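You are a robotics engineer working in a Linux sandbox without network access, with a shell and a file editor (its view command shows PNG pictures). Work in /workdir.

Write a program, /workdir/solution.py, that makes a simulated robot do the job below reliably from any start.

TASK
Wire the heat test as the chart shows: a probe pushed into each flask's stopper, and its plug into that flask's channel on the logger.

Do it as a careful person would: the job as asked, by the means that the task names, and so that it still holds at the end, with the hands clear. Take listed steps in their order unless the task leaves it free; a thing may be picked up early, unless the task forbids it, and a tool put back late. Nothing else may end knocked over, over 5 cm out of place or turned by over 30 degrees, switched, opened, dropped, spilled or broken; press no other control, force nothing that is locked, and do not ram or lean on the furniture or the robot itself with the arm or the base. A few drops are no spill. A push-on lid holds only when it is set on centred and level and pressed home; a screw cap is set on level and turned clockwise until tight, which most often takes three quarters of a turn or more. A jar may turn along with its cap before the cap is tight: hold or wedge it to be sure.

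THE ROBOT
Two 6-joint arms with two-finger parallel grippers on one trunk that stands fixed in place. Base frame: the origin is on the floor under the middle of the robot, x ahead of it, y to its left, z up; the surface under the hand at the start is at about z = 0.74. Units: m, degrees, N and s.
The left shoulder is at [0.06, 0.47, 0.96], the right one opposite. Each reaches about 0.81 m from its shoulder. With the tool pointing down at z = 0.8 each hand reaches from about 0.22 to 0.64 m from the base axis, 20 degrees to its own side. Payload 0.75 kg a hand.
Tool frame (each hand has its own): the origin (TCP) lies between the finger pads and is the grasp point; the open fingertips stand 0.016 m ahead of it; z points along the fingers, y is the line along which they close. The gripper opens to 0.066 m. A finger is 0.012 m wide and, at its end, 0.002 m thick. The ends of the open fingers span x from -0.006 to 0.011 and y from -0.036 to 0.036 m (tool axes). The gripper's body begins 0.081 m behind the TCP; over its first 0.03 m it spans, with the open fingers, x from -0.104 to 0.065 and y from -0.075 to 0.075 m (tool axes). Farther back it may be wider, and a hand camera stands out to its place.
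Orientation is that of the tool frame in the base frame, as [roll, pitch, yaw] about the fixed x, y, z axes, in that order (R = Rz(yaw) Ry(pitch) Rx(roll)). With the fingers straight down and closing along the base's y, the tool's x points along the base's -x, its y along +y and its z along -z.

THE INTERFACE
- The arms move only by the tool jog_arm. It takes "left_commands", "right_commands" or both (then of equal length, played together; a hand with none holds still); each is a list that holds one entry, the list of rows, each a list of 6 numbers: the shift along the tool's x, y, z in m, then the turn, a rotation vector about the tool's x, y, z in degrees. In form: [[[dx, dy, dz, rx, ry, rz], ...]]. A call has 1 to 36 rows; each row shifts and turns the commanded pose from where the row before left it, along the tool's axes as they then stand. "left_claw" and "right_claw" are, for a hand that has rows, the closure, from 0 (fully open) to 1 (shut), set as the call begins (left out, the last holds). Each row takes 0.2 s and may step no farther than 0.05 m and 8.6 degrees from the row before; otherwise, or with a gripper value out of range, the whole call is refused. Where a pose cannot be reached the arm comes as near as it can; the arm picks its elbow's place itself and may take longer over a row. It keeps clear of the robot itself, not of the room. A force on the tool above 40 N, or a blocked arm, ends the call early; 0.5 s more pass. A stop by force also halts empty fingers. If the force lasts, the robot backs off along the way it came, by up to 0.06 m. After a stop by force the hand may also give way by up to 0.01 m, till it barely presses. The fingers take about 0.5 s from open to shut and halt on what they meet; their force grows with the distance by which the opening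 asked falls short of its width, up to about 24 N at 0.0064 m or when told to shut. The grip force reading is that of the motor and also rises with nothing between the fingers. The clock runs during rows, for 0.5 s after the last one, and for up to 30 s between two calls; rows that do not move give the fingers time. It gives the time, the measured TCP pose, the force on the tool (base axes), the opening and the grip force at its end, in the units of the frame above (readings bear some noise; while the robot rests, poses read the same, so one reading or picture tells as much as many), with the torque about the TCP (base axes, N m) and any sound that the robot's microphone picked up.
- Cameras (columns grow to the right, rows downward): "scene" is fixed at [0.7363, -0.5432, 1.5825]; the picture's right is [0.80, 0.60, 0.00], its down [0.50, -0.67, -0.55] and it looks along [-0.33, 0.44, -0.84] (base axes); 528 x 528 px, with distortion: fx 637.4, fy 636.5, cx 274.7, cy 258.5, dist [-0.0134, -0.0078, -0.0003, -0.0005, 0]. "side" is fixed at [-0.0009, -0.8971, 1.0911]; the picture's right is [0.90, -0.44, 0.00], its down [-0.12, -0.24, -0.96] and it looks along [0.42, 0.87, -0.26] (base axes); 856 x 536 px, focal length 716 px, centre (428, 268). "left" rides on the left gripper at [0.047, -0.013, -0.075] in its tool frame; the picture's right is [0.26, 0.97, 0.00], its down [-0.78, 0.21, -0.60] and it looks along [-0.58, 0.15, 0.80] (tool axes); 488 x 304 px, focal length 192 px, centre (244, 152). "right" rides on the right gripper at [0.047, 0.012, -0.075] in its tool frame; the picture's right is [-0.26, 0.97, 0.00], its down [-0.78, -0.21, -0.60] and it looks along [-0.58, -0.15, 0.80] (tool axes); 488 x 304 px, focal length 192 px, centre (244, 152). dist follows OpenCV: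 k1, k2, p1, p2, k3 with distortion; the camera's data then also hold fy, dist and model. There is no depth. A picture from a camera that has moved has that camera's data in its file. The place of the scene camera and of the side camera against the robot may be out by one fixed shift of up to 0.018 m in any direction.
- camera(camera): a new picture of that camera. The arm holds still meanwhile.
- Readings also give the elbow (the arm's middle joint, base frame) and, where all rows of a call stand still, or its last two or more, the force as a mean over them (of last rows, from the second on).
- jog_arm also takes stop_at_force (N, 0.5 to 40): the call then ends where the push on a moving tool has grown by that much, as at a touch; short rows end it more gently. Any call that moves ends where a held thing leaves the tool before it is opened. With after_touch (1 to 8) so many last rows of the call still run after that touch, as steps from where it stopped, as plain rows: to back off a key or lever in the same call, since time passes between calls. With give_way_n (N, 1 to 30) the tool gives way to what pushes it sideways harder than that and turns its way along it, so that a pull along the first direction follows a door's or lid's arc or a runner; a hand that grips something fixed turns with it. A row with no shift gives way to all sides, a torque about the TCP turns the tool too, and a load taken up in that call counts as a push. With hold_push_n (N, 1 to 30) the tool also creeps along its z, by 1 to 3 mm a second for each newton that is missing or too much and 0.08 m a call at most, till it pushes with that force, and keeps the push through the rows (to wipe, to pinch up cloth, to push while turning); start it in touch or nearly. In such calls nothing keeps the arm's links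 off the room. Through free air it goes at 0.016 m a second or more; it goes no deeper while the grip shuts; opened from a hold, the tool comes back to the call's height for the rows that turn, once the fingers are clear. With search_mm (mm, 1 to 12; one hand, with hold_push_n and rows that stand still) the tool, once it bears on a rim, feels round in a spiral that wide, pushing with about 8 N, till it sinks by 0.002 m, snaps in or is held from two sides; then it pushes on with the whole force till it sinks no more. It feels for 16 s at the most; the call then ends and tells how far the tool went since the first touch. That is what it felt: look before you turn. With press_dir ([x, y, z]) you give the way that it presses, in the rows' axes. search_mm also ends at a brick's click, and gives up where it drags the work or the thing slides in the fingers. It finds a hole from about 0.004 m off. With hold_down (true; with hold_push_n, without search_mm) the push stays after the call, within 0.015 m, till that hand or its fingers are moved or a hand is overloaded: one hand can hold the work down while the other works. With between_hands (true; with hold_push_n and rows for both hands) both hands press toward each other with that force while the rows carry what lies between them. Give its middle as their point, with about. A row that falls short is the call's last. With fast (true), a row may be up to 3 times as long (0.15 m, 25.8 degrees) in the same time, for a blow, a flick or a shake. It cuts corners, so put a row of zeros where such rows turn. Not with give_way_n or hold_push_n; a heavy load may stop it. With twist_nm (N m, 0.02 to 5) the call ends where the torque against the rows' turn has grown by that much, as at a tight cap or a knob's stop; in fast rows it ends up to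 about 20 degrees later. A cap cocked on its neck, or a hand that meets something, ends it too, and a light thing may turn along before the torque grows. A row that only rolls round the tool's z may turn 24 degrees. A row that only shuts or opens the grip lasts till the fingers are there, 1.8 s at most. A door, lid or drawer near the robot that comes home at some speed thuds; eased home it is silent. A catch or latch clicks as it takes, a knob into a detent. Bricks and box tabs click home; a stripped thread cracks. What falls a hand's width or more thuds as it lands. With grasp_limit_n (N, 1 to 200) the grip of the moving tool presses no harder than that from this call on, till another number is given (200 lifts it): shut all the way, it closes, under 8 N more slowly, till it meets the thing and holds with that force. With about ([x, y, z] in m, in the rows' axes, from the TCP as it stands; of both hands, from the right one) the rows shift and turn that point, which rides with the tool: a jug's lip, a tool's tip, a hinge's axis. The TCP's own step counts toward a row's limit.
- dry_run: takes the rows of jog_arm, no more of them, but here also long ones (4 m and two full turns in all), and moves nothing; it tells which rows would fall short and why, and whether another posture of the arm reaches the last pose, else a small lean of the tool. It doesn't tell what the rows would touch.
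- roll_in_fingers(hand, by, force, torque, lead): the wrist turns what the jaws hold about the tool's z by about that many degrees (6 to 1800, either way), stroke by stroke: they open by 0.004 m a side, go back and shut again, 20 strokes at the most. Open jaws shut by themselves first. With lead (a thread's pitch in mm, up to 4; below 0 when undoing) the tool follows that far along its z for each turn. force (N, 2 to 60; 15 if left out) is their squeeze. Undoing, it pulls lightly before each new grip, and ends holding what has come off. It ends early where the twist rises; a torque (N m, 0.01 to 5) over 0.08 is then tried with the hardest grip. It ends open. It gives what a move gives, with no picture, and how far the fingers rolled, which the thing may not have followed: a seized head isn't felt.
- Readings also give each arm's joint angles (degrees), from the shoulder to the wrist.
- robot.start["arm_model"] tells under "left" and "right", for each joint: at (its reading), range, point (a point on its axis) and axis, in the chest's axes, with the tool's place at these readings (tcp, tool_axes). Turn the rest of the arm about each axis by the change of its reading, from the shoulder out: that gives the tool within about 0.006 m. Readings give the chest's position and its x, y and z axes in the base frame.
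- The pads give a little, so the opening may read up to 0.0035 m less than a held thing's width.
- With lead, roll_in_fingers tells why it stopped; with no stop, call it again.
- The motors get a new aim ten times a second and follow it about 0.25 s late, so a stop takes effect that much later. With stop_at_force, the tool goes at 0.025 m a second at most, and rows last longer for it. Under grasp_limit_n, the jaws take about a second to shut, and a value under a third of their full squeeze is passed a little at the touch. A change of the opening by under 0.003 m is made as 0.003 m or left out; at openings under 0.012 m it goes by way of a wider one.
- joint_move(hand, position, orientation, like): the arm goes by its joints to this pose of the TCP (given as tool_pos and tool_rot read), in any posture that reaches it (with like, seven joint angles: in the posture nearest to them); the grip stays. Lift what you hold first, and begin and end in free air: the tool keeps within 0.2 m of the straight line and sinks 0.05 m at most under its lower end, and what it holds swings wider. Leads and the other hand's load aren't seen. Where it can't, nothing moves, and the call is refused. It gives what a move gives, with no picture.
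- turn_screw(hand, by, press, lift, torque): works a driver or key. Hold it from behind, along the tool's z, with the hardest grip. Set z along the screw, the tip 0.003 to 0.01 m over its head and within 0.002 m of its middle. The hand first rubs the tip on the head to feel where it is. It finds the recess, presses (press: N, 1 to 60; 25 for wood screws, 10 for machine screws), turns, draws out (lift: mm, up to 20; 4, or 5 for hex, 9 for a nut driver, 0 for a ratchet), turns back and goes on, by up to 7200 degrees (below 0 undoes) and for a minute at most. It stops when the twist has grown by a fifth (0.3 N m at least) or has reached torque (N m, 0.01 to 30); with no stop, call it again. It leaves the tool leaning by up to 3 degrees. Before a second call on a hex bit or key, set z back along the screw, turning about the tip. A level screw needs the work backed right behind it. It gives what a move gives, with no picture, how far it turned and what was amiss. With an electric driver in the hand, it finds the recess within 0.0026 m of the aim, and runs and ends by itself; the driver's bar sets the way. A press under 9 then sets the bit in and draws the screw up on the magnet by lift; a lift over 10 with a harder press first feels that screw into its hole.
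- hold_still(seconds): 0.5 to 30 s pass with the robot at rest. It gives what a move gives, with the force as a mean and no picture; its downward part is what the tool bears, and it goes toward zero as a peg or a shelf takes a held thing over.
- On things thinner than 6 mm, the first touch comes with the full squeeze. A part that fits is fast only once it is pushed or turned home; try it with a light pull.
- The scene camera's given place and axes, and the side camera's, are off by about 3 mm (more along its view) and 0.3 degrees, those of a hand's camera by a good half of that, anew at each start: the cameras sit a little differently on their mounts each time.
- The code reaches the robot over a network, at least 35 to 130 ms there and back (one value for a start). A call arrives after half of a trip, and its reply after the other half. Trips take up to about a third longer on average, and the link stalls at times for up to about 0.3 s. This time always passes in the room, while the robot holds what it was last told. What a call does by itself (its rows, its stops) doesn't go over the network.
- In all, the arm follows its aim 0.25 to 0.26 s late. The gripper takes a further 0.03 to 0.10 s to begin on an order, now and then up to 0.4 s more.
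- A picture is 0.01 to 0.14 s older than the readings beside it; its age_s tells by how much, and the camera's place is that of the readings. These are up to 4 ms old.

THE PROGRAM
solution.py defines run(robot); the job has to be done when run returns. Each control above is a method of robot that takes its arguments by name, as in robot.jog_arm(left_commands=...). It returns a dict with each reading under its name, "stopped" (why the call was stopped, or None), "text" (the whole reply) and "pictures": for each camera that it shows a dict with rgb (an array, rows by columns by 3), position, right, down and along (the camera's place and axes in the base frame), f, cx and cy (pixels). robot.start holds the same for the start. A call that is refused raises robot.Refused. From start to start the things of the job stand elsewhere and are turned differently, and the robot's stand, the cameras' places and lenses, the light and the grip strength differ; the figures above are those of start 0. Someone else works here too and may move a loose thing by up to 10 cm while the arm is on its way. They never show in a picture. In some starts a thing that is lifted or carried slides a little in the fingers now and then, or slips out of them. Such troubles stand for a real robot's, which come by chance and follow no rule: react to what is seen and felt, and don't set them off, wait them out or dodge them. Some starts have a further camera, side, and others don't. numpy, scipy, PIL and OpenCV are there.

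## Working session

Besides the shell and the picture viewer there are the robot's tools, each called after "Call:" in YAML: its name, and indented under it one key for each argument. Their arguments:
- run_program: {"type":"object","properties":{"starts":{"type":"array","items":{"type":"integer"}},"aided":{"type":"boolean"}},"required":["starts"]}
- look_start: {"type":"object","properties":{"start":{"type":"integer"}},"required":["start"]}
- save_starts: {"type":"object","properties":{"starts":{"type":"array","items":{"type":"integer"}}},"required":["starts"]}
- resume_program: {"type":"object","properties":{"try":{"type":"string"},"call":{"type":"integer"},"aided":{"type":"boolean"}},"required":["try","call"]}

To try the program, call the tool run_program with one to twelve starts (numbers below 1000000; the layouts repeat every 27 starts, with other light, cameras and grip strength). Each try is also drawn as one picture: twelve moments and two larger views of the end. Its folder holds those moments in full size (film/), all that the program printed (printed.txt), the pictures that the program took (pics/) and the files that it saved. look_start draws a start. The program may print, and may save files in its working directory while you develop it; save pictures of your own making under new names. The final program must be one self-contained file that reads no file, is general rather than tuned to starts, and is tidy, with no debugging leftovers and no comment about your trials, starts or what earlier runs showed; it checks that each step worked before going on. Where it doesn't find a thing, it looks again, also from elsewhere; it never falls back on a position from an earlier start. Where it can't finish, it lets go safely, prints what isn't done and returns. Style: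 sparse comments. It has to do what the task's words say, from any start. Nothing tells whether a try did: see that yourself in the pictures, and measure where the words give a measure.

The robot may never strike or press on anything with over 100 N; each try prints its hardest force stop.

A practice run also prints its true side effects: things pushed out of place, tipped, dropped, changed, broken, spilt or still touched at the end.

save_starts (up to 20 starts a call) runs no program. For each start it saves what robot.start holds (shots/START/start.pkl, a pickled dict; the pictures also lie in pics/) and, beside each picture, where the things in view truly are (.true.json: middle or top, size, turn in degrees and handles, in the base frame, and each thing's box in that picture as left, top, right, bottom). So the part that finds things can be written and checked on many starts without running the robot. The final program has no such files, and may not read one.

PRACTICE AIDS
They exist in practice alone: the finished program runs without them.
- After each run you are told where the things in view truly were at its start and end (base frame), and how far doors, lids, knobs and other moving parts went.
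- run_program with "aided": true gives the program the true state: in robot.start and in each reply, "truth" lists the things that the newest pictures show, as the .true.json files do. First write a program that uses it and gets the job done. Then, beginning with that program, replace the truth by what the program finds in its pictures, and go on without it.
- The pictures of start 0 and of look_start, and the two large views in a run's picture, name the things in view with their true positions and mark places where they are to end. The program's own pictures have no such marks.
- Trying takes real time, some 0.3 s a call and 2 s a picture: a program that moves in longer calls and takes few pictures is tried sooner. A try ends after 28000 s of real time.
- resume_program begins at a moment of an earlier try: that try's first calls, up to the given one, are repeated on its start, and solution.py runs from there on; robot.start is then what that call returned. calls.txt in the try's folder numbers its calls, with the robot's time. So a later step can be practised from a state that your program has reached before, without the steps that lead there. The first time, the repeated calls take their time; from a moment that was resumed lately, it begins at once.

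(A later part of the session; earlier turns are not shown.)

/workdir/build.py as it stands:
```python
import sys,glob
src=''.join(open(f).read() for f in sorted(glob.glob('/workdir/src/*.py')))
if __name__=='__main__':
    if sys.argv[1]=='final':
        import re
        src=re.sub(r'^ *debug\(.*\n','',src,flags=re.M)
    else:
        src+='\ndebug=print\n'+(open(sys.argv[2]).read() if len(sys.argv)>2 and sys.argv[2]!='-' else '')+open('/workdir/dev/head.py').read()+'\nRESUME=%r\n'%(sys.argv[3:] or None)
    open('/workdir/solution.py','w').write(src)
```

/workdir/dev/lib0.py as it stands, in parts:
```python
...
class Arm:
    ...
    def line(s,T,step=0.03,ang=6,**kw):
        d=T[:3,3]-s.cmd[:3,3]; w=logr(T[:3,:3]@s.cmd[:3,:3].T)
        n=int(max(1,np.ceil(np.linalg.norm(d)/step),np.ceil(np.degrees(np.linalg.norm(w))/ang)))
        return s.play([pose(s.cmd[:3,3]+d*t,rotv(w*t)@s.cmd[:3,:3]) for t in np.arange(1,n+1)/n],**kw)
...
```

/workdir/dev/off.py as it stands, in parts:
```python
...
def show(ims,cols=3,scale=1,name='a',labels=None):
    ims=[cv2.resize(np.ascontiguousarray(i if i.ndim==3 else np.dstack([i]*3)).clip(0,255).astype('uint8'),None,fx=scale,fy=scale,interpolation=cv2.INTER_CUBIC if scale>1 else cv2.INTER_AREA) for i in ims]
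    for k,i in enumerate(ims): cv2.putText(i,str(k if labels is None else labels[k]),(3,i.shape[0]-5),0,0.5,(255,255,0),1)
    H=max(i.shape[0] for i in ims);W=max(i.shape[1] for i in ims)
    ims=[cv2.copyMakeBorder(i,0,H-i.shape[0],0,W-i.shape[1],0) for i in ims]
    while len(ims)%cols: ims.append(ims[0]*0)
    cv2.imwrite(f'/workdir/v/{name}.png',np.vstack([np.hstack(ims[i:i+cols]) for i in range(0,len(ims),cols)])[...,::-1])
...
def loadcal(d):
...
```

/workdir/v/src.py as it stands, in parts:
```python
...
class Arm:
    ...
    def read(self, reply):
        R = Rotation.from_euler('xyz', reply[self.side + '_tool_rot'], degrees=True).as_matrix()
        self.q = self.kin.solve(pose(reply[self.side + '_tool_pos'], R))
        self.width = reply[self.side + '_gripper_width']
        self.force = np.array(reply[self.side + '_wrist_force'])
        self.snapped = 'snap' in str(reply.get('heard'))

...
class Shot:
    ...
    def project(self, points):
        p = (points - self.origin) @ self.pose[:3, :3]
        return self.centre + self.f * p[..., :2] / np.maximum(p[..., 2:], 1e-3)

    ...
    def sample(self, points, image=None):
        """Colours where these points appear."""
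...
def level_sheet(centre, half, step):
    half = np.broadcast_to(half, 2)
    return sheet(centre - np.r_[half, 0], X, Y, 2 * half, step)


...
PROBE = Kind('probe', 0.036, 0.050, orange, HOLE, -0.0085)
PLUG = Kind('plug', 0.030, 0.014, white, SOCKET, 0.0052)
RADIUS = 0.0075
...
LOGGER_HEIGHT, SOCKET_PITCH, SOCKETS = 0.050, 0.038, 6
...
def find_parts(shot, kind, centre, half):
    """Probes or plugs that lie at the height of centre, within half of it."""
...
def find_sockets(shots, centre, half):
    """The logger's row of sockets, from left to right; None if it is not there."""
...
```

```bash
cd /workdir; grep -v -E "push|marks|refind| down \[|width|hold " runs/019_start15/out.txt | cut -c1-130 | sed 's/  */ /g' | head -150
```

```text
[c56 p26] calibration 8409 3712 0.15251988124957352 
[c56 p26] [[ 0.3559 -0.1335 -0.3393 -0.4227 0.9162 -5.6332 0.0618 -0.1055 -0.3598 0.0568 -0.5185 -0.0119 -0.094 -0.0595 -0.07
 [ 0.9688 -0.0901 -0.0456 -2.3713 -0.3215 -0.2089 -0.0618 0.1055 0.3598 0.5117 -0.784 0.3474 0.0124 -0.029 -0.0346]]
[c56 p26] socket row 0.49158785
[c56 p26] holes [0.174, 0.166, 0.165, 0.164, 0.157, 0.069, 0.062, 0.059]
[c56 p26] chart [0.96 0.91 0.93 0.96 0.94] 0.26 0.32
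[c56 p26] table 0.7417437097686685 wiring [[0, 1, 2, 3, 5], [3, 1, 4, 0, 2]] [[[0.267, 0.349], [0.318, 0.355], [0.362, 0.364], [0.
[c58 p27] scan probe 1 looks; {0: [-0.0, -0.0], 1: [-0.0, -0.0], 2: [-0.0, -0.0], 3: [0.0, 1.0], 4: [-0.0, -1.0]} 5
[c66 p31] scan plug 4 looks; {0: [-46.0, -28.0], 1: [0.0, -2.0], 2: None, 3: [1.0, -0.0], 4: [0.0, -4.0]} 4
[c66 p31] plans 5 7
[c66 p31] == grasp plug 3 [ 0.3913 -0.2422] [-0. -1.] [41. 0. 0.]
[c80 p34] scan probe 1 looks; {0: [0.0, 0.0], 1: [0.0, 0.0], 2: [0.0, -0.0], 3: [1.0, -29.0], 4: [0.0, 1.0]} 5
[c80 p34] partner {3: 3}
[c82 p35] yaw 15 slack [22.] gap [0.0103]
[c90 p38] spots [[3.1, 1.4], [3.2, -0.3], [2.4, 1.3]]
[c98 p38] tap [ 0.9 -1.3 1.2] [2.2 0.7 7.7]
[c101 p39] mouth [-3.4 0.3 1.2] shift 0.3
[c108 p39] tap [ 1.1 -0.7 -2.4] [-2.5 -4.3 3.4]
[c108 p39] at [ 1.1 -0.7 -2.4]
[c120 p40] seat True 0.3
[c122 p41] scan probe 1 looks; {0: [0.0, 0.0], 1: [0.0, -0.0], 2: [-0.0, -0.0], 3: [3.0, -20.0], 4: [0.0, -1.0]} 5
[c126 p43] scan plug 2 looks; {0: [46.0, 29.0], 1: [0.0, 1.0], 2: [0.0, -0.0], 4: [-1.0, 5.0]} 4
[c126 p43] plans 5 7
[c126 p43] == grasp plug 2 [ 0.3545 -0.2847] [-0.01 -1. ] [41. 0. 0.]
[c140 p46] scan probe 1 looks; {0: [-0.0, 0.0], 1: [-0.0, 0.0], 2: [1.0, -30.0], 3: [-0.0, 1.0], 4: [-0.0, 1.0]} 5
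[c140 p46] partner {3: 3, 2: 2}
[c142 p47] yaw 5 slack [24.] gap [0.0097]
[c149 p50] spots [[2.2, 0.3], [2.8, -0.5], [3.0, 0.3]]
[c157 p50] tap [ 0.4 -0.6 1.1] [-3.6 -2.2 9.7]
[c160 p51] mouth [-2.7 0.1 1.1] shift 0.5
[c168 p51] tap [ 0.5 -0.7 -2.4] [-0.3 1.1 3.7]
[c168 p51] at [ 0.5 -0.7 -2.4]
[c179 p52] seat True 0.8
[c181 p53] scan probe 1 looks; {0: [-0.0, 0.0], 1: [-0.0, -0.0], 2: [-0.0, -9.0], 3: [-0.0, -1.0], 4: [-0.0, -0.0]} 5
[c183 p54] scan plug 1 looks; {0: [1.0, -1.0], 1: [0.0, 0.0], 4: [4.0, 1.0]} 3
[c183 p54] plans 5 7
[c183 p54] == grasp plug 1 [ 0.3191 -0.2692] [-0. -1.] [41. 0. 0.]
[c195 p57] scan probe 1 looks; {0: [0.0, -0.0], 1: [2.0, -30.0], 2: [0.0, -0.0], 3: [0.0, -0.0], 4: [0.0, -0.0]} 5
[c195 p57] partner {3: 3, 2: 2, 1: 1}
[c197 p58] yaw 0 slack [28.] gap [0.0078]
[c204 p61] spots [[1.8, 0.3], [1.6, -0.6], [1.7, 0.3]]
[c212 p61] tap [ 0.8 -0.3 1.4] [-5.1 -5. 7.3]
[c215 p62] mouth [-2.5 -0. 1.4] shift 0.3
[c224 p62] tap [ 0.3 -0.3 -3.4] [-1.3 -4.2 4.8]
[c224 p62] at [ 0.3 -0.3 -3.4]
[c235 p63] seat True 0.3
[c237 p64] scan probe 1 looks; {0: [0.0, -0.0], 1: [-17.0, -7.0], 2: [0.0, 0.0], 3: [0.0, 0.0], 4: [0.0, 0.0]} 5
[c242 p66] scan plug 2 looks; {0: [-1.0, -5.0], 4: [-3.0, -5.0]} 2
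[c242 p66] plans 45 19
[c242 p66] == grasp plug 4 [ 0.4549 -0.2669] [-0.03 -1. ] [-20. 0. 0.]
[c253 p68] lay down plug 4 [ 0.44 -0.26] [ 0.5 -0.87]
[c263 p70] scan plug 2 looks; {0: [2.0, 6.0], 4: [7.0, -2.0]} 2
[c263 p70] == grasp plug 4 [ 0.4471 -0.262 ] [ 0.41 -0.91] [41. 0. 0.]
[c276 p73] scan probe 1 looks; {0: [0.0, 0.0], 1: [0.0, 0.0], 2: [0.0, 0.0], 3: [0.0, 0.0], 4: [2.0, -36.0]} 5
[c276 p73] partner {3: 3, 2: 2, 1: 1, 4: 4}
[c278 p74] yaw 0 slack [27.] gap [0.0073]
[c285 p77] spots [[2.4, 0.1], [2.2, 0.3], [1.6, 1.0]]
[c293 p77] tap [-0. -1.3 1. ] [-7.8 -5.7 9.2]
[c296 p78] mouth [-2.7 0.2 1. ] shift 0.5
[c304 p78] tap [ 0.3 -0. -2.6] [1. 0.3 3.2]
[c304 p78] at [ 0.3 -0. -2.6]
[c315 p79] seat True 0.3
[c319 p81] scan plug 2 looks; {0: [-1.0, -6.0]} 1
[c319 p81] plans 5 7
[c319 p81] == grasp plug 0 [ 0.2819 -0.3045] [ 0.08 -1. ] [41. 0. 0.]
[c330 p83] partner {3: 3, 2: 2, 1: 1, 4: 4, 0: 0}
[c332 p84] yaw -10 slack [28.] gap [0.0124]
[c339 p87] spots [[-0.0, 0.8], [0.3, 0.4], [0.1, 0.5]]
[c347 p87] tap [ 1.1 -1.3 1.1] [-5. -4. 9.]
[c350 p88] mouth [-1.9 -0.6 1.1] shift 0.0
[c356 p88] tap [-0.1 0.4 -2.4] [-3.8 -4.6 3.8]
[c356 p88] at [-0.1 0.4 -2.4]
[c371 p89] seat True 0.0
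[c374 p90] scan probe 1 looks; {0: [58.0, -268.0], 1: [1.0, 0.0], 2: [0.0, -0.0], 3: [0.0, -0.0], 4: [-25.0, -4.0]} 5
[c374 p90] plans 24 23
[c374 p90] == grasp probe 4 [0.4438 0.344 ] [0.02 1. ] [41. 8. 0.]
[c385 p93] yaw 0 slack [37.] gap [0.0143]
[c393 p96] spots [[-1.0, -0.3], [-1.3, -0.2], [-1.1, -0.3]]
[c401 p96] tap [ 1.2 -0.1 -0.8] [ 3.3 -4.6 6.1]
[c404 p97] mouth [ 0.9 -0.1 -0.8] shift 0.5
[c410 p97] tap [1. 0. 4.2] [ 1. -1. 2.9]
[c410 p97] at [1. 0. 4.2]
[c422 p97] tap [-2.2 1.4 -8. ] [-3.6 4.1 0.4]
[c422 p97] at [-2.7 1.4 -8. ]
[c440 p98] seat True 1.0
[c442 p99] scan probe 1 looks; {0: [-64.0, 208.0], 1: [-0.0, 1.0], 2: [0.0, 1.0], 3: [1.0, 2.0]} 4
[c442 p99] plans 3 6
[c442 p99] == grasp probe 2 [0.3634 0.3255] [0.05 1. ] [41. 0. 0.]
[c455 p102] yaw 0 slack [32.] gap [0.0145]
[c462 p105] spots [[-0.6, -0.3], [-1.5, -0.1], [-0.9, -0.2]]
[c470 p105] tap [ 0.6 -0.5 -0.8] [-4. 4. 6.8]
[c473 p106] mouth [ 1.2 -0.5 -0.8] shift 0.5
[c482 p106] tap [ 0.4 -0.6 -0.1] [-1.7 0.4 3.2]
[c482 p106] at [ 0.4 -0.6 -0.1]
[c492 p106] tap [-2.6 1.6 -6.3] [-2.5 1.7 -0.5]
[c492 p106] at [-3.1 2.1 -6.3]
[c510 p107] seat True 1.0
[c512 p108] scan probe 1 looks; {0: [-0.0, 0.0], 1: [-0.0, 1.0], 3: [-0.0, 1.0]} 3
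[c512 p108] plans 3 9
[c512 p108] == grasp probe 0 [0.2606 0.289 ] [-0.19 0.98] [41. 0. 0.]
[c523 p111] yaw 0 slack [25.] gap [0.0145]
[c530 p114] spots [[-0.5, -0.2], [-0.9, -0.3], [-1.0, -0.2]]
[c538 p114] tap [ 0.4 -1.3 0. ] [-0.5 -1.1 7.9]
[c541 p115] mouth [ 0.2 -0. 0. ] shift 0.3
[c549 p115] tap [ 0.4 -0.5 -0.1] [-0.6 1.1 6. ]
[c549 p115] at [ 0.4 -0.5 -0.1]
[c559 p115] tap [ 1.2 -0.1 -0.5] [ 2.6 -0.4 7. ]
[c560 p115] chamfer [ 1. 0.1 -0.3]
[c560 p115] at [ 1. 0.1 -0.3]
[c569 p115] tap [-1.4 0.2 -5.3] [ 1. -0.8 1. ]
[c569 p115] at [-2.2 0.7 -5.3]
[c587 p116] seat True 0.8
[c589 p117] scan probe 1 looks; {1: [2.0, 0.0], 3: [-0.0, 0.0]} 2
[c589 p117] plans 3 6
[c589 p117] == grasp probe 3 [0.4045 0.3358] [0.1 0.99] [41. 0. 0.]
[c602 p120] yaw 10 slack [28.] gap [0.0138]
[c610 p123] spots [[-0.4, -0.2], [-0.3, -0.1], [0.1, -2.3]]
[c617 p123] tap [ 0.9 0.4 -0.6] [-2.4 1.9 6.8]
[c620 p124] mouth [ 0.9 -0.4 -0.6] shift 0.5
[c628 p124] tap [ 0.6 -0.5 -0. ] [ 0.3 -1. 8.7]
[c628 p124] at [ 0.6 -0.5 -0. ]
[c638 p124] tap [ 1.2 -0.5 -0.3] [-2. 1.2 7.6]
[c638 p124] at [ 0.8 0.1 -0.3]
[c648 p124] tap [ 1. -0.7 0.1] [ 1.2 -1.2 3.9]
[c648 p124] at [ 0.3 -0.3 0.1]
[c659 p124] tap [-1.8 1. -6.9] [-1.3 0.4 0.5]
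[c659 p124] at [-2.7 1.6 -6.9]
[c677 p125] seat True 1.0
[c679 p126] scan probe 1 looks; {1: [-0.0, -1.0]} 1
[c679 p126] plans 3 6
[c679 p126] == grasp probe 1 [0.3051 0.3181] [0.03 1. ] [41. 0. 0.]
[c690 p129] yaw 15 slack [26.] gap [0.0152]
[c697 p132] spots [[-0.4, -0.3], [-0.5, -0.5], [-0.7, -0.4]]
[c705 p132] tap [ 1.6 -0.9 -0.6] [-0.7 -0.7 9. ]
[c708 p133] mouth [ 1.8 -0.6 -0.6] shift 0.5
[c716 p133] tap [1.3 0.1 0.1] [0.3 1.2 9.9]
[c716 p133] at [1.3 0.1 0.1]
[c727 p133] tap [ 0. -0.4 -0.4] [-1.2 0.8 8.7]
[c727 p133] at [-0.5 -0.2 -0.4]
[c737 p133] tap [ 0.5 -0.1 -0.1] [-2.3 0.8 7.3]
[c737 p133] at [ 0.3 1. -0.1]
[c747 p133] tap [ 0.9 -0.4 0.2] [ 0.1 -0.8 7.9]
[c747 p133] at [ 1.1 -1.8 0.2]
[c755 p133] tap [-1.3 0.8 -4.3] [-0.1 -1.2 1.8]
[c755 p133] at [-2.7 1.4 -4.3]
[c774 p134] seat True 0.8
[c775 p134] All leads are wired as the chart shows.
```

View /workdir/runs/019_start15/film.png

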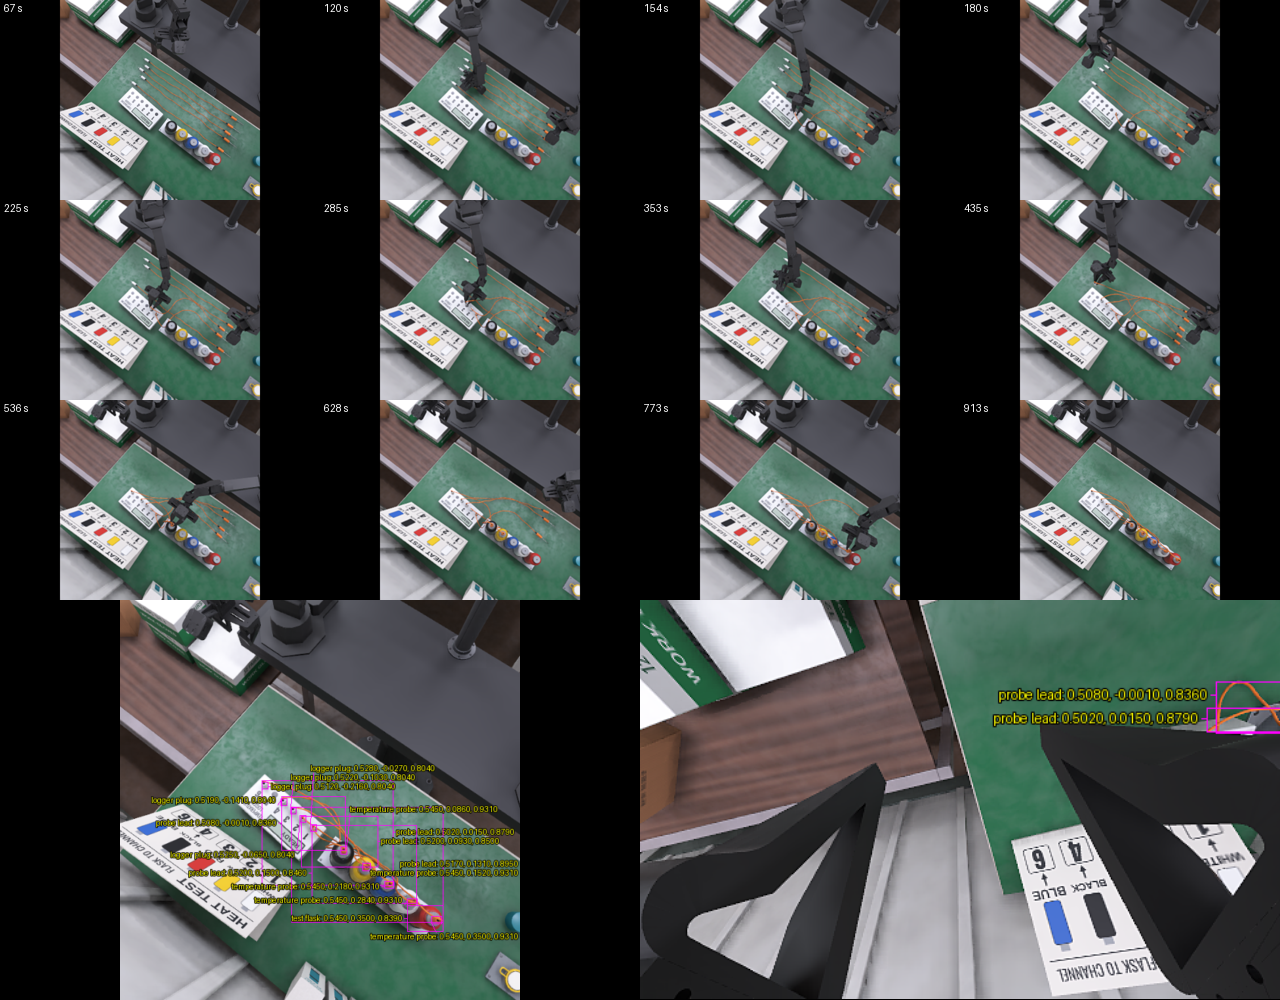

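```bash
cd /workdir && grep -E "push" runs/019_start15/out.txt | cut -c1-130 | sed 's/  */ /g' | awk -F'[c ]' '($2>108&&$2<121)||($2>356&&$2<372)||($2>422&&$2<441)||($2>755)' ; cat > dev/t14.py <<'E'
exec(open('/workdir/dev/off.py').read())
r,arms,shots=loadcal(sys.argv[1]); ims=[]; ks=list(map(int,sys.argv[2:]))
tz=np.median(find_sockets(shots[:26], np.array([0.52, -0.08, 0.74 + LOGGER_HEIGHT]), (0.17, 0.42))[:,2])-0.05
for k in ks:
    s=shots[k-1]; kind=PROBE if s.arm.side=='left' else PLUG; im=s.rgb.copy()
    ps=find_parts(s,kind,np.r_[s.origin[:2],tz+RADIUS],0.28); print(k,s.origin,[(p.centre[:2].round(3).tolist(),round(p.score,2)) for p in ps])
    for p in ps:
        a,b=s.project(np.array([p.centre,p.centre+0.04*p.axis])).round().astype(int); cv2.circle(im,tuple(a.tolist()),9,(255,0,255),1); cv2.line(im,tuple(b.tolist()),tuple(((a+b)//2).tolist()),(255,0,255),1)
    ims.append(im)
show(ims,3,1.2,labels=ks)
E
python3 dev/t14.py 19 28 29 30 31 42 90
```

```text
[c109 p39] push [ 1.4 -0.8 -7.2] [-4.6 -5.3 6.1] 2 [-0.3 0.1 0.1] False
[c110 p39] push [ 1.6 -0.8 -8.5] [-6. -5.8 10.8] 4 [-0.5 -0.2 0.3] False
[c111 p39] push [ 1.6 -0.7 -9. ] [-5.3 -4.5 11.6] 7 [-0.7 -0.2 0.4] False
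[c112 p39] push [ 1.6 -0.6 -9.8] [-4.6 -5.5 14. ] 9 [-0.5 -0.4 0.5] False
[c113 p39] push [ 1.6 -0.7 -14. ] [-5.5 -6.1 14.3] 9 [-0.3 0.1 0.3] True
[c114 p39] push [ 2.1 -1. -14.2] [-5.9 -4.9 18.4] 12 [-0.1 -0.2 0.2] False
[c357 p88] push [ 0.2 0.3 -7.5] [-2.2 -0.5 6.4] 2 [-0.2 0. 0.2] False
[c358 p88] push [ 0.2 0.3 -9. ] [-7.3 -3.5 12.3] 4 [-0.3 -0. 0.4] False
[c359 p88] push [ 0.8 0.1 -9.9] [-13. -7.1 16.2] 6 [-0.6 -0.1 0.3] False
[c360 p88] push [ 1.4 -0. -10.1] [-12.4 -6.7 21.2] 9 [-0.7 -0.3 0.3] False
[c361 p88] push [ 1.6 -0. -10.3] [-11.6 -5.6 23.7] 12 [-0.7 -0.5 0.4] False
[c362 p88] push [ 1.6 -0.1 -10.4] [-13.7 -8.4 24.8] 15 [-0.7 -0.3 0.4] False
[c363 p88] push [ 1.6 -0. -10.3] [-14.5 -6.9 28. ] 18 [-0.7 -0.3 0.3] False
[c364 p88] push [ 1.8 -0.1 -10.4] [-8.3 -3.8 29.6] 21 [-0.6 -0.5 0.5] False
[c365 p88] push [ 0.3 0.4 -15.2] [-2.3 -3.2 21.9] 20 [-0.3 0.4 -0.2] True
[c423 p97] push [ -3.9 1.6 -16.8] [ 4.3 -5.8 0.8] 0 [ 0.2 0.5 -0.2] False
[c424 p97] push [ -1.9 1.1 -18.2] [ 5.5 -6.8 1.6] 2 [ 0. -0.3 -0.5] False
[c425 p97] push [ -1.6 1. -18.3] [-3.4 4.3 3.9] 5 [-0.3 -0.3 -0.1] False
[c426 p97] push [ -1.3 0.8 -18.4] [-2.5 3. 8.5] 8 [ 0. -0.3 -0.4] False
[c427 p97] push [ -1.2 1.2 -21.9] [-2.6 4. 6.1] 8 [ 0.2 0. -0.1] False
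[c428 p97] push [ -0.6 0.9 -28.5] [ 1.7 -1.7 11.2] 6 [ 0.5 -0.1 -0.5] False
[c429 p97] push [ -0.5 0.9 -28.6] [-1.5 0.9 11.6] 9 [ 0.5 -0.1 -0.5] False
[c430 p97] push [ -2. 2.2 -40.3] [ 1.4 -0.8 4.5] 3 [ 0.3 0.5 -0.1] False
[c431 p97] push [ -2. 2.3 -45.5] [ 2.2 -2.5 4.8] 2 [ 0.2 0.1 -0.5] False
[c432 p97] push [ -1.6 2.2 -47. ] [ 1.4 -1.6 5.5] 4 [ 0.1 -0.2 -0.6] False
[c433 p97] push [ -1.3 1.9 -49.9] [-4.3 4.7 4.9] 5 [ 0.1 -0.1 -0.5] True
[c434 p97] push [ -0.5 1.5 -49.8] [-2. 3.4 8.8] 8 [ 0.3 -0.4 -0.5] False
[c756 p133] push [ -5.1 1.3 -13. ] [ 0.8 -0.1 2. ] 0 [ 0.1 0.7 -0.4] False
[c757 p133] push [ -5.6 2.2 -17.5] [ 1.2 -0.4 3.4] 0 [-0.2 0.3 -0.1] False
[c758 p133] push [ -4.9 1.2 -19.5] [ 1.7 -1.2 4. ] 2 [-0.2 -0.1 -0.3] False
[c759 p133] push [ -5.8 2.2 -23.8] [ 0.2 -1.2 3.3] 1 [ 0.1 0.2 -0.4] False
[c760 p133] push [ -5.5 2.9 -25.5] [ 0.5 -1. 6. ] 3 [ 0. 0. -0.1] False
[c761 p133] push [ -5. 1.8 -28. ] [ 0.7 -0.1 5.9] 4 [-0.2 -0.2 -0.6] False
[c762 p133] push [ -5.7 2.6 -33. ] [-2.2 2.4 3.1] 3 [-0.3 0.4 0.1] False
[c763 p133] push [ -6.5 2.2 -36.8] [ 0.5 -0.7 4.7] 4 [-0.3 0.1 -0.3] False
[c764 p133] push [ -6.8 3.2 -40.3] [ 2.5 -0.9 5.2] 4 [-0.2 0. 0. ] False
[c765 p133] push [ -7.4 2.3 -43.5] [ 2.1 -1.1 6.8] 5 [-0.4 0.1 -0.3] False
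[c766 p133] push [ -7.2 2.6 -47.5] [ 2.1 -0.2 5.5] 5 [-0. 0.2 -0.3] False
[c767 p133] push [ -7. 2.3 -49.2] [ 1.4 -0.9 9.5] 6 [-0. -0. -0.2] True
[c768 p133] push [ -5.1 1.6 -49.4] [ 0.7 -0.9 12.5] 9 [-0. -0.4 -0.2] False
socket row 0.49158785
28 [ 0.3051 -0.2374  1.0453] [([0.391, -0.242], np.float64(1.14))]
29 [ 0.234  -0.2381  1.0479] [([0.236, -0.328], np.float64(0.65))]
30 [ 0.3353 -0.2378  1.111 ] []
31 [ 0.3057 -0.1609  1.0476] [([0.456, -0.269], np.float64(0.64)), ([0.319, -0.271], np.float64(1.22))]
42 [ 0.3043 -0.2368  1.0479] [([0.319, -0.269], np.float64(1.22))]
90 [0.3028 0.3131 1.0458] [([0.363, 0.325], np.float64(1.17)), ([0.303, 0.318], np.float64(1.28)), ([0.404, 0.333], np.float64(1.05)), ([0.444, 0.344], np.float64(0.95)), ([0.325, 0.08], np.float64(0.31))]
```

View /workdir/v/a.png

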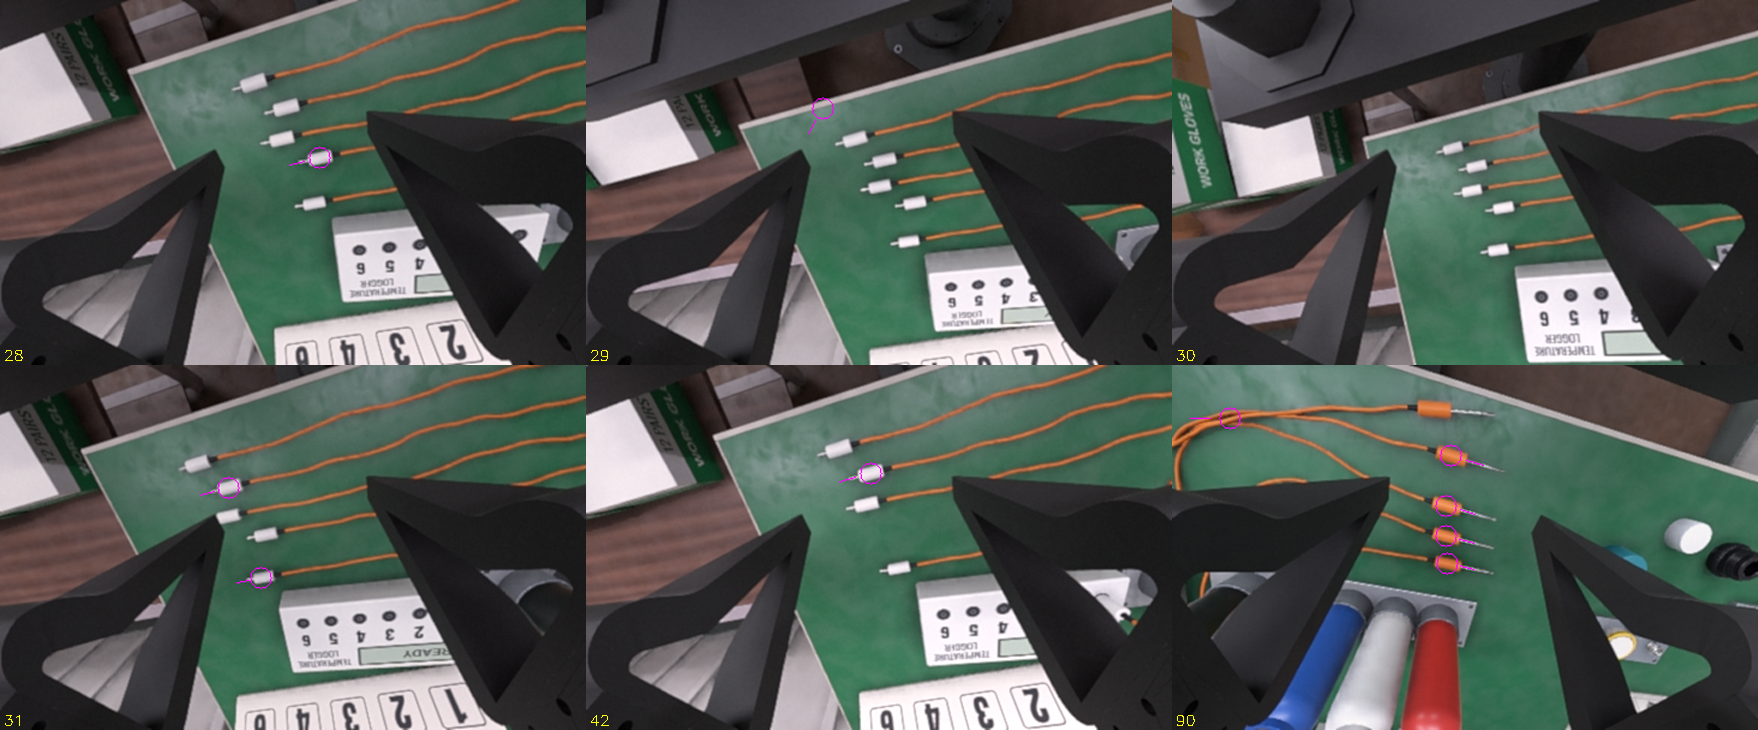

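```bash
cd /workdir && cat > dev/t15.py <<'E'
exec(open('/workdir/dev/off.py').read())
r,arms,shots=loadcal(sys.argv[1]); ims=[]; ks=list(map(int,sys.argv[2:]))
tz=0.7417
def tr(frame,event,arg):
    if frame.f_code.co_name!='outline_part': return None
    def loc(frame,event,arg):
        if event=='return':
            l=frame.f_locals; print('  line',frame.f_lineno,l['centre'][:2].round(3),l['axis'][:2].round(2),{k:np.round(l[k],3).tolist() for k in('extent','width','contrast','cable','blue') if k in l}, 'OK' if arg else '')
        return loc
    return loc
for k in ks:
    s=shots[k-1]; kind=PROBE if s.arm.side=='left' else PLUG
    print(k); sys.settrace(tr); ps=find_parts(s,kind,np.r_[s.origin[:2],tz+RADIUS],0.28); sys.settrace(None)
    pts=level_sheet(np.array([0.36,0.3*s.arm.sign,tz+RADIUS]),(0.13,0.075),0.0005)
    ims+= [s.sample(pts)[::-1,::-1],255*s.sample(pts,kind.colour(s.rgb).astype('f4'))[::-1,::-1]]
show(ims,6,1)
print([t for t in shots[30].truth if 'plug' in str(t)][:1])
E
python3 dev/t15.py 19 28 30 90; grep -n "return None" v/src.py | head -12
```

```text
28
  line 496 [ 0.319 -0.274] [-0.  1.] {'extent': 0.041, 'width': 0.017} 
  line 496 [ 0.391 -0.247] [0. 1.] {'extent': 0.043, 'width': 0.017} 
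  line 496 [ 0.355 -0.289] [0. 1.] {'extent': 0.04, 'width': 0.017} 
  line 496 [ 0.455 -0.268] [-0.01  1.  ] {'extent': 0.043, 'width': 0.019} 
  line 496 [ 0.282 -0.306] [-0.03  1.  ] {'extent': 0.041, 'width': 0.017} 
  line 496 [ 0.495 -0.235] [-0.64  0.77] {'extent': 0.021, 'width': nan} 
  line 496 [ 0.18  -0.532] [0.77 0.64] {'extent': 0.016, 'width': nan} 
  line 496 [ 0.193 -0.398] [0.05 1.  ] {'extent': 0.03, 'width': 0.012} 
  line 496 [ 0.537 -0.234] [0.5  0.87] {'extent': 0.029, 'width': nan} 
  line 496 [ 0.555 -0.146] [0. 1.] {'extent': 0.024, 'width': nan} 
  line 496 [ 0.232 -0.426] [-0.06  1.  ] {'extent': 0.032, 'width': 0.008} 
  line 496 [ 0.551 -0.191] [0. 1.] {'extent': 0.026, 'width': nan} 
30
  line 496 [ 0.455 -0.268] [0. 1.] {'extent': 0.042, 'width': 0.018} 
  line 496 [ 0.391 -0.246] [0.01 1.  ] {'extent': 0.043, 'width': 0.018} 
  line 496 [ 0.318 -0.274] [-0.  1.] {'extent': 0.043, 'width': 0.017} 
  line 496 [ 0.282 -0.305] [-0.03  1.  ] {'extent': 0.042, 'width': 0.017} 
  line 496 [ 0.354 -0.29 ] [0. 1.] {'extent': 0.044, 'width': 0.018} 
  line 486 [ 0.177 -0.548] [0. 1.] {} 
  line 486 [ 0.195 -0.548] [0.5  0.87] {} 
  line 486 [ 0.205 -0.548] [0.5  0.87] {} 
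  line 486 [ 0.501 -0.448] [-0.98  0.17] {} 
  line 496 [ 0.502 -0.464] [0.94 0.34] {'extent': 0.026, 'width': nan} 
  line 496 [ 0.495 -0.236] [-0.64  0.77] {'extent': 0.023, 'width': nan} 
  line 506 [ 0.196 -0.414] [0.05 1.  ] {'extent': 0.029, 'width': 0.014, 'contrast': 0.550000011920929, 'cable': 0.0, 'blue': [130.22300720214844, 37.78300094604492]} 
90
  line 510 [0.363 0.325] [0.05 1.  ] {'extent': 0.039, 'width': 0.018, 'contrast': 0.5339999794960022, 'cable': 0.996999979019165, 'blue': [175.322998046875, 53.18600082397461]} OK
  line 508 [0.261 0.289] [-0.17  0.98] {'extent': 0.037, 'width': 0.016, 'contrast': 0.5410000085830688, 'cable': 0.9919999837875366, 'blue': [164.83799743652344, 49.07899856567383]} 
  line 510 [0.303 0.318] [0.02 1.  ] {'extent': 0.038, 'width': 0.017, 'contrast': 0.47699999809265137, 'cable': 0.9950000047683716, 'blue': [142.35499572753906, 50.42300033569336]} OK
  line 510 [0.404 0.333] [0.03 1.  ] {'extent': 0.039, 'width': 0.019, 'contrast': 0.5979999899864197, 'cable': 1.0, 'blue': [179.92799377441406, 45.292999267578125]} OK
  line 510 [0.444 0.344] [0.02 1.  ] {'extent': 0.039, 'width': 0.02, 'contrast': 0.6029999852180481, 'cable': 1.0, 'blue': [167.43800354003906, 41.47200012207031]} OK
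  line 510 [0.325 0.08 ] [-0.26  0.97] {'extent': 0.043, 'width': 0.014, 'contrast': -0.2029999941587448, 'cable': 1.0, 'blue': [59.86000061035156, 90.44000244140625]} OK
  line 486 [0.305 0.151] [-0.17  0.98] {} 
  line 486 [0.342 0.048] [-0.31  0.95] {'width': 0.013} 
[{'name': 'logger plug', 'centre': [0.28, -0.299, 0.747], 'size': [0.015, 0.015, 0.056], 'yaw': -179.0, 'tilt': 90, 'foot_top_z': [0.737, 0.757]}]
486:            return None
496:        return None
498:        return None
506:        return None
508:        return None
536:        return None
543:            return None
546:            return None
591:    return None if sockets is None else np.array([triangulate(shots, p, SOCKET, 0.014) for p in sockets])
932:        return None
1132:            return None
```

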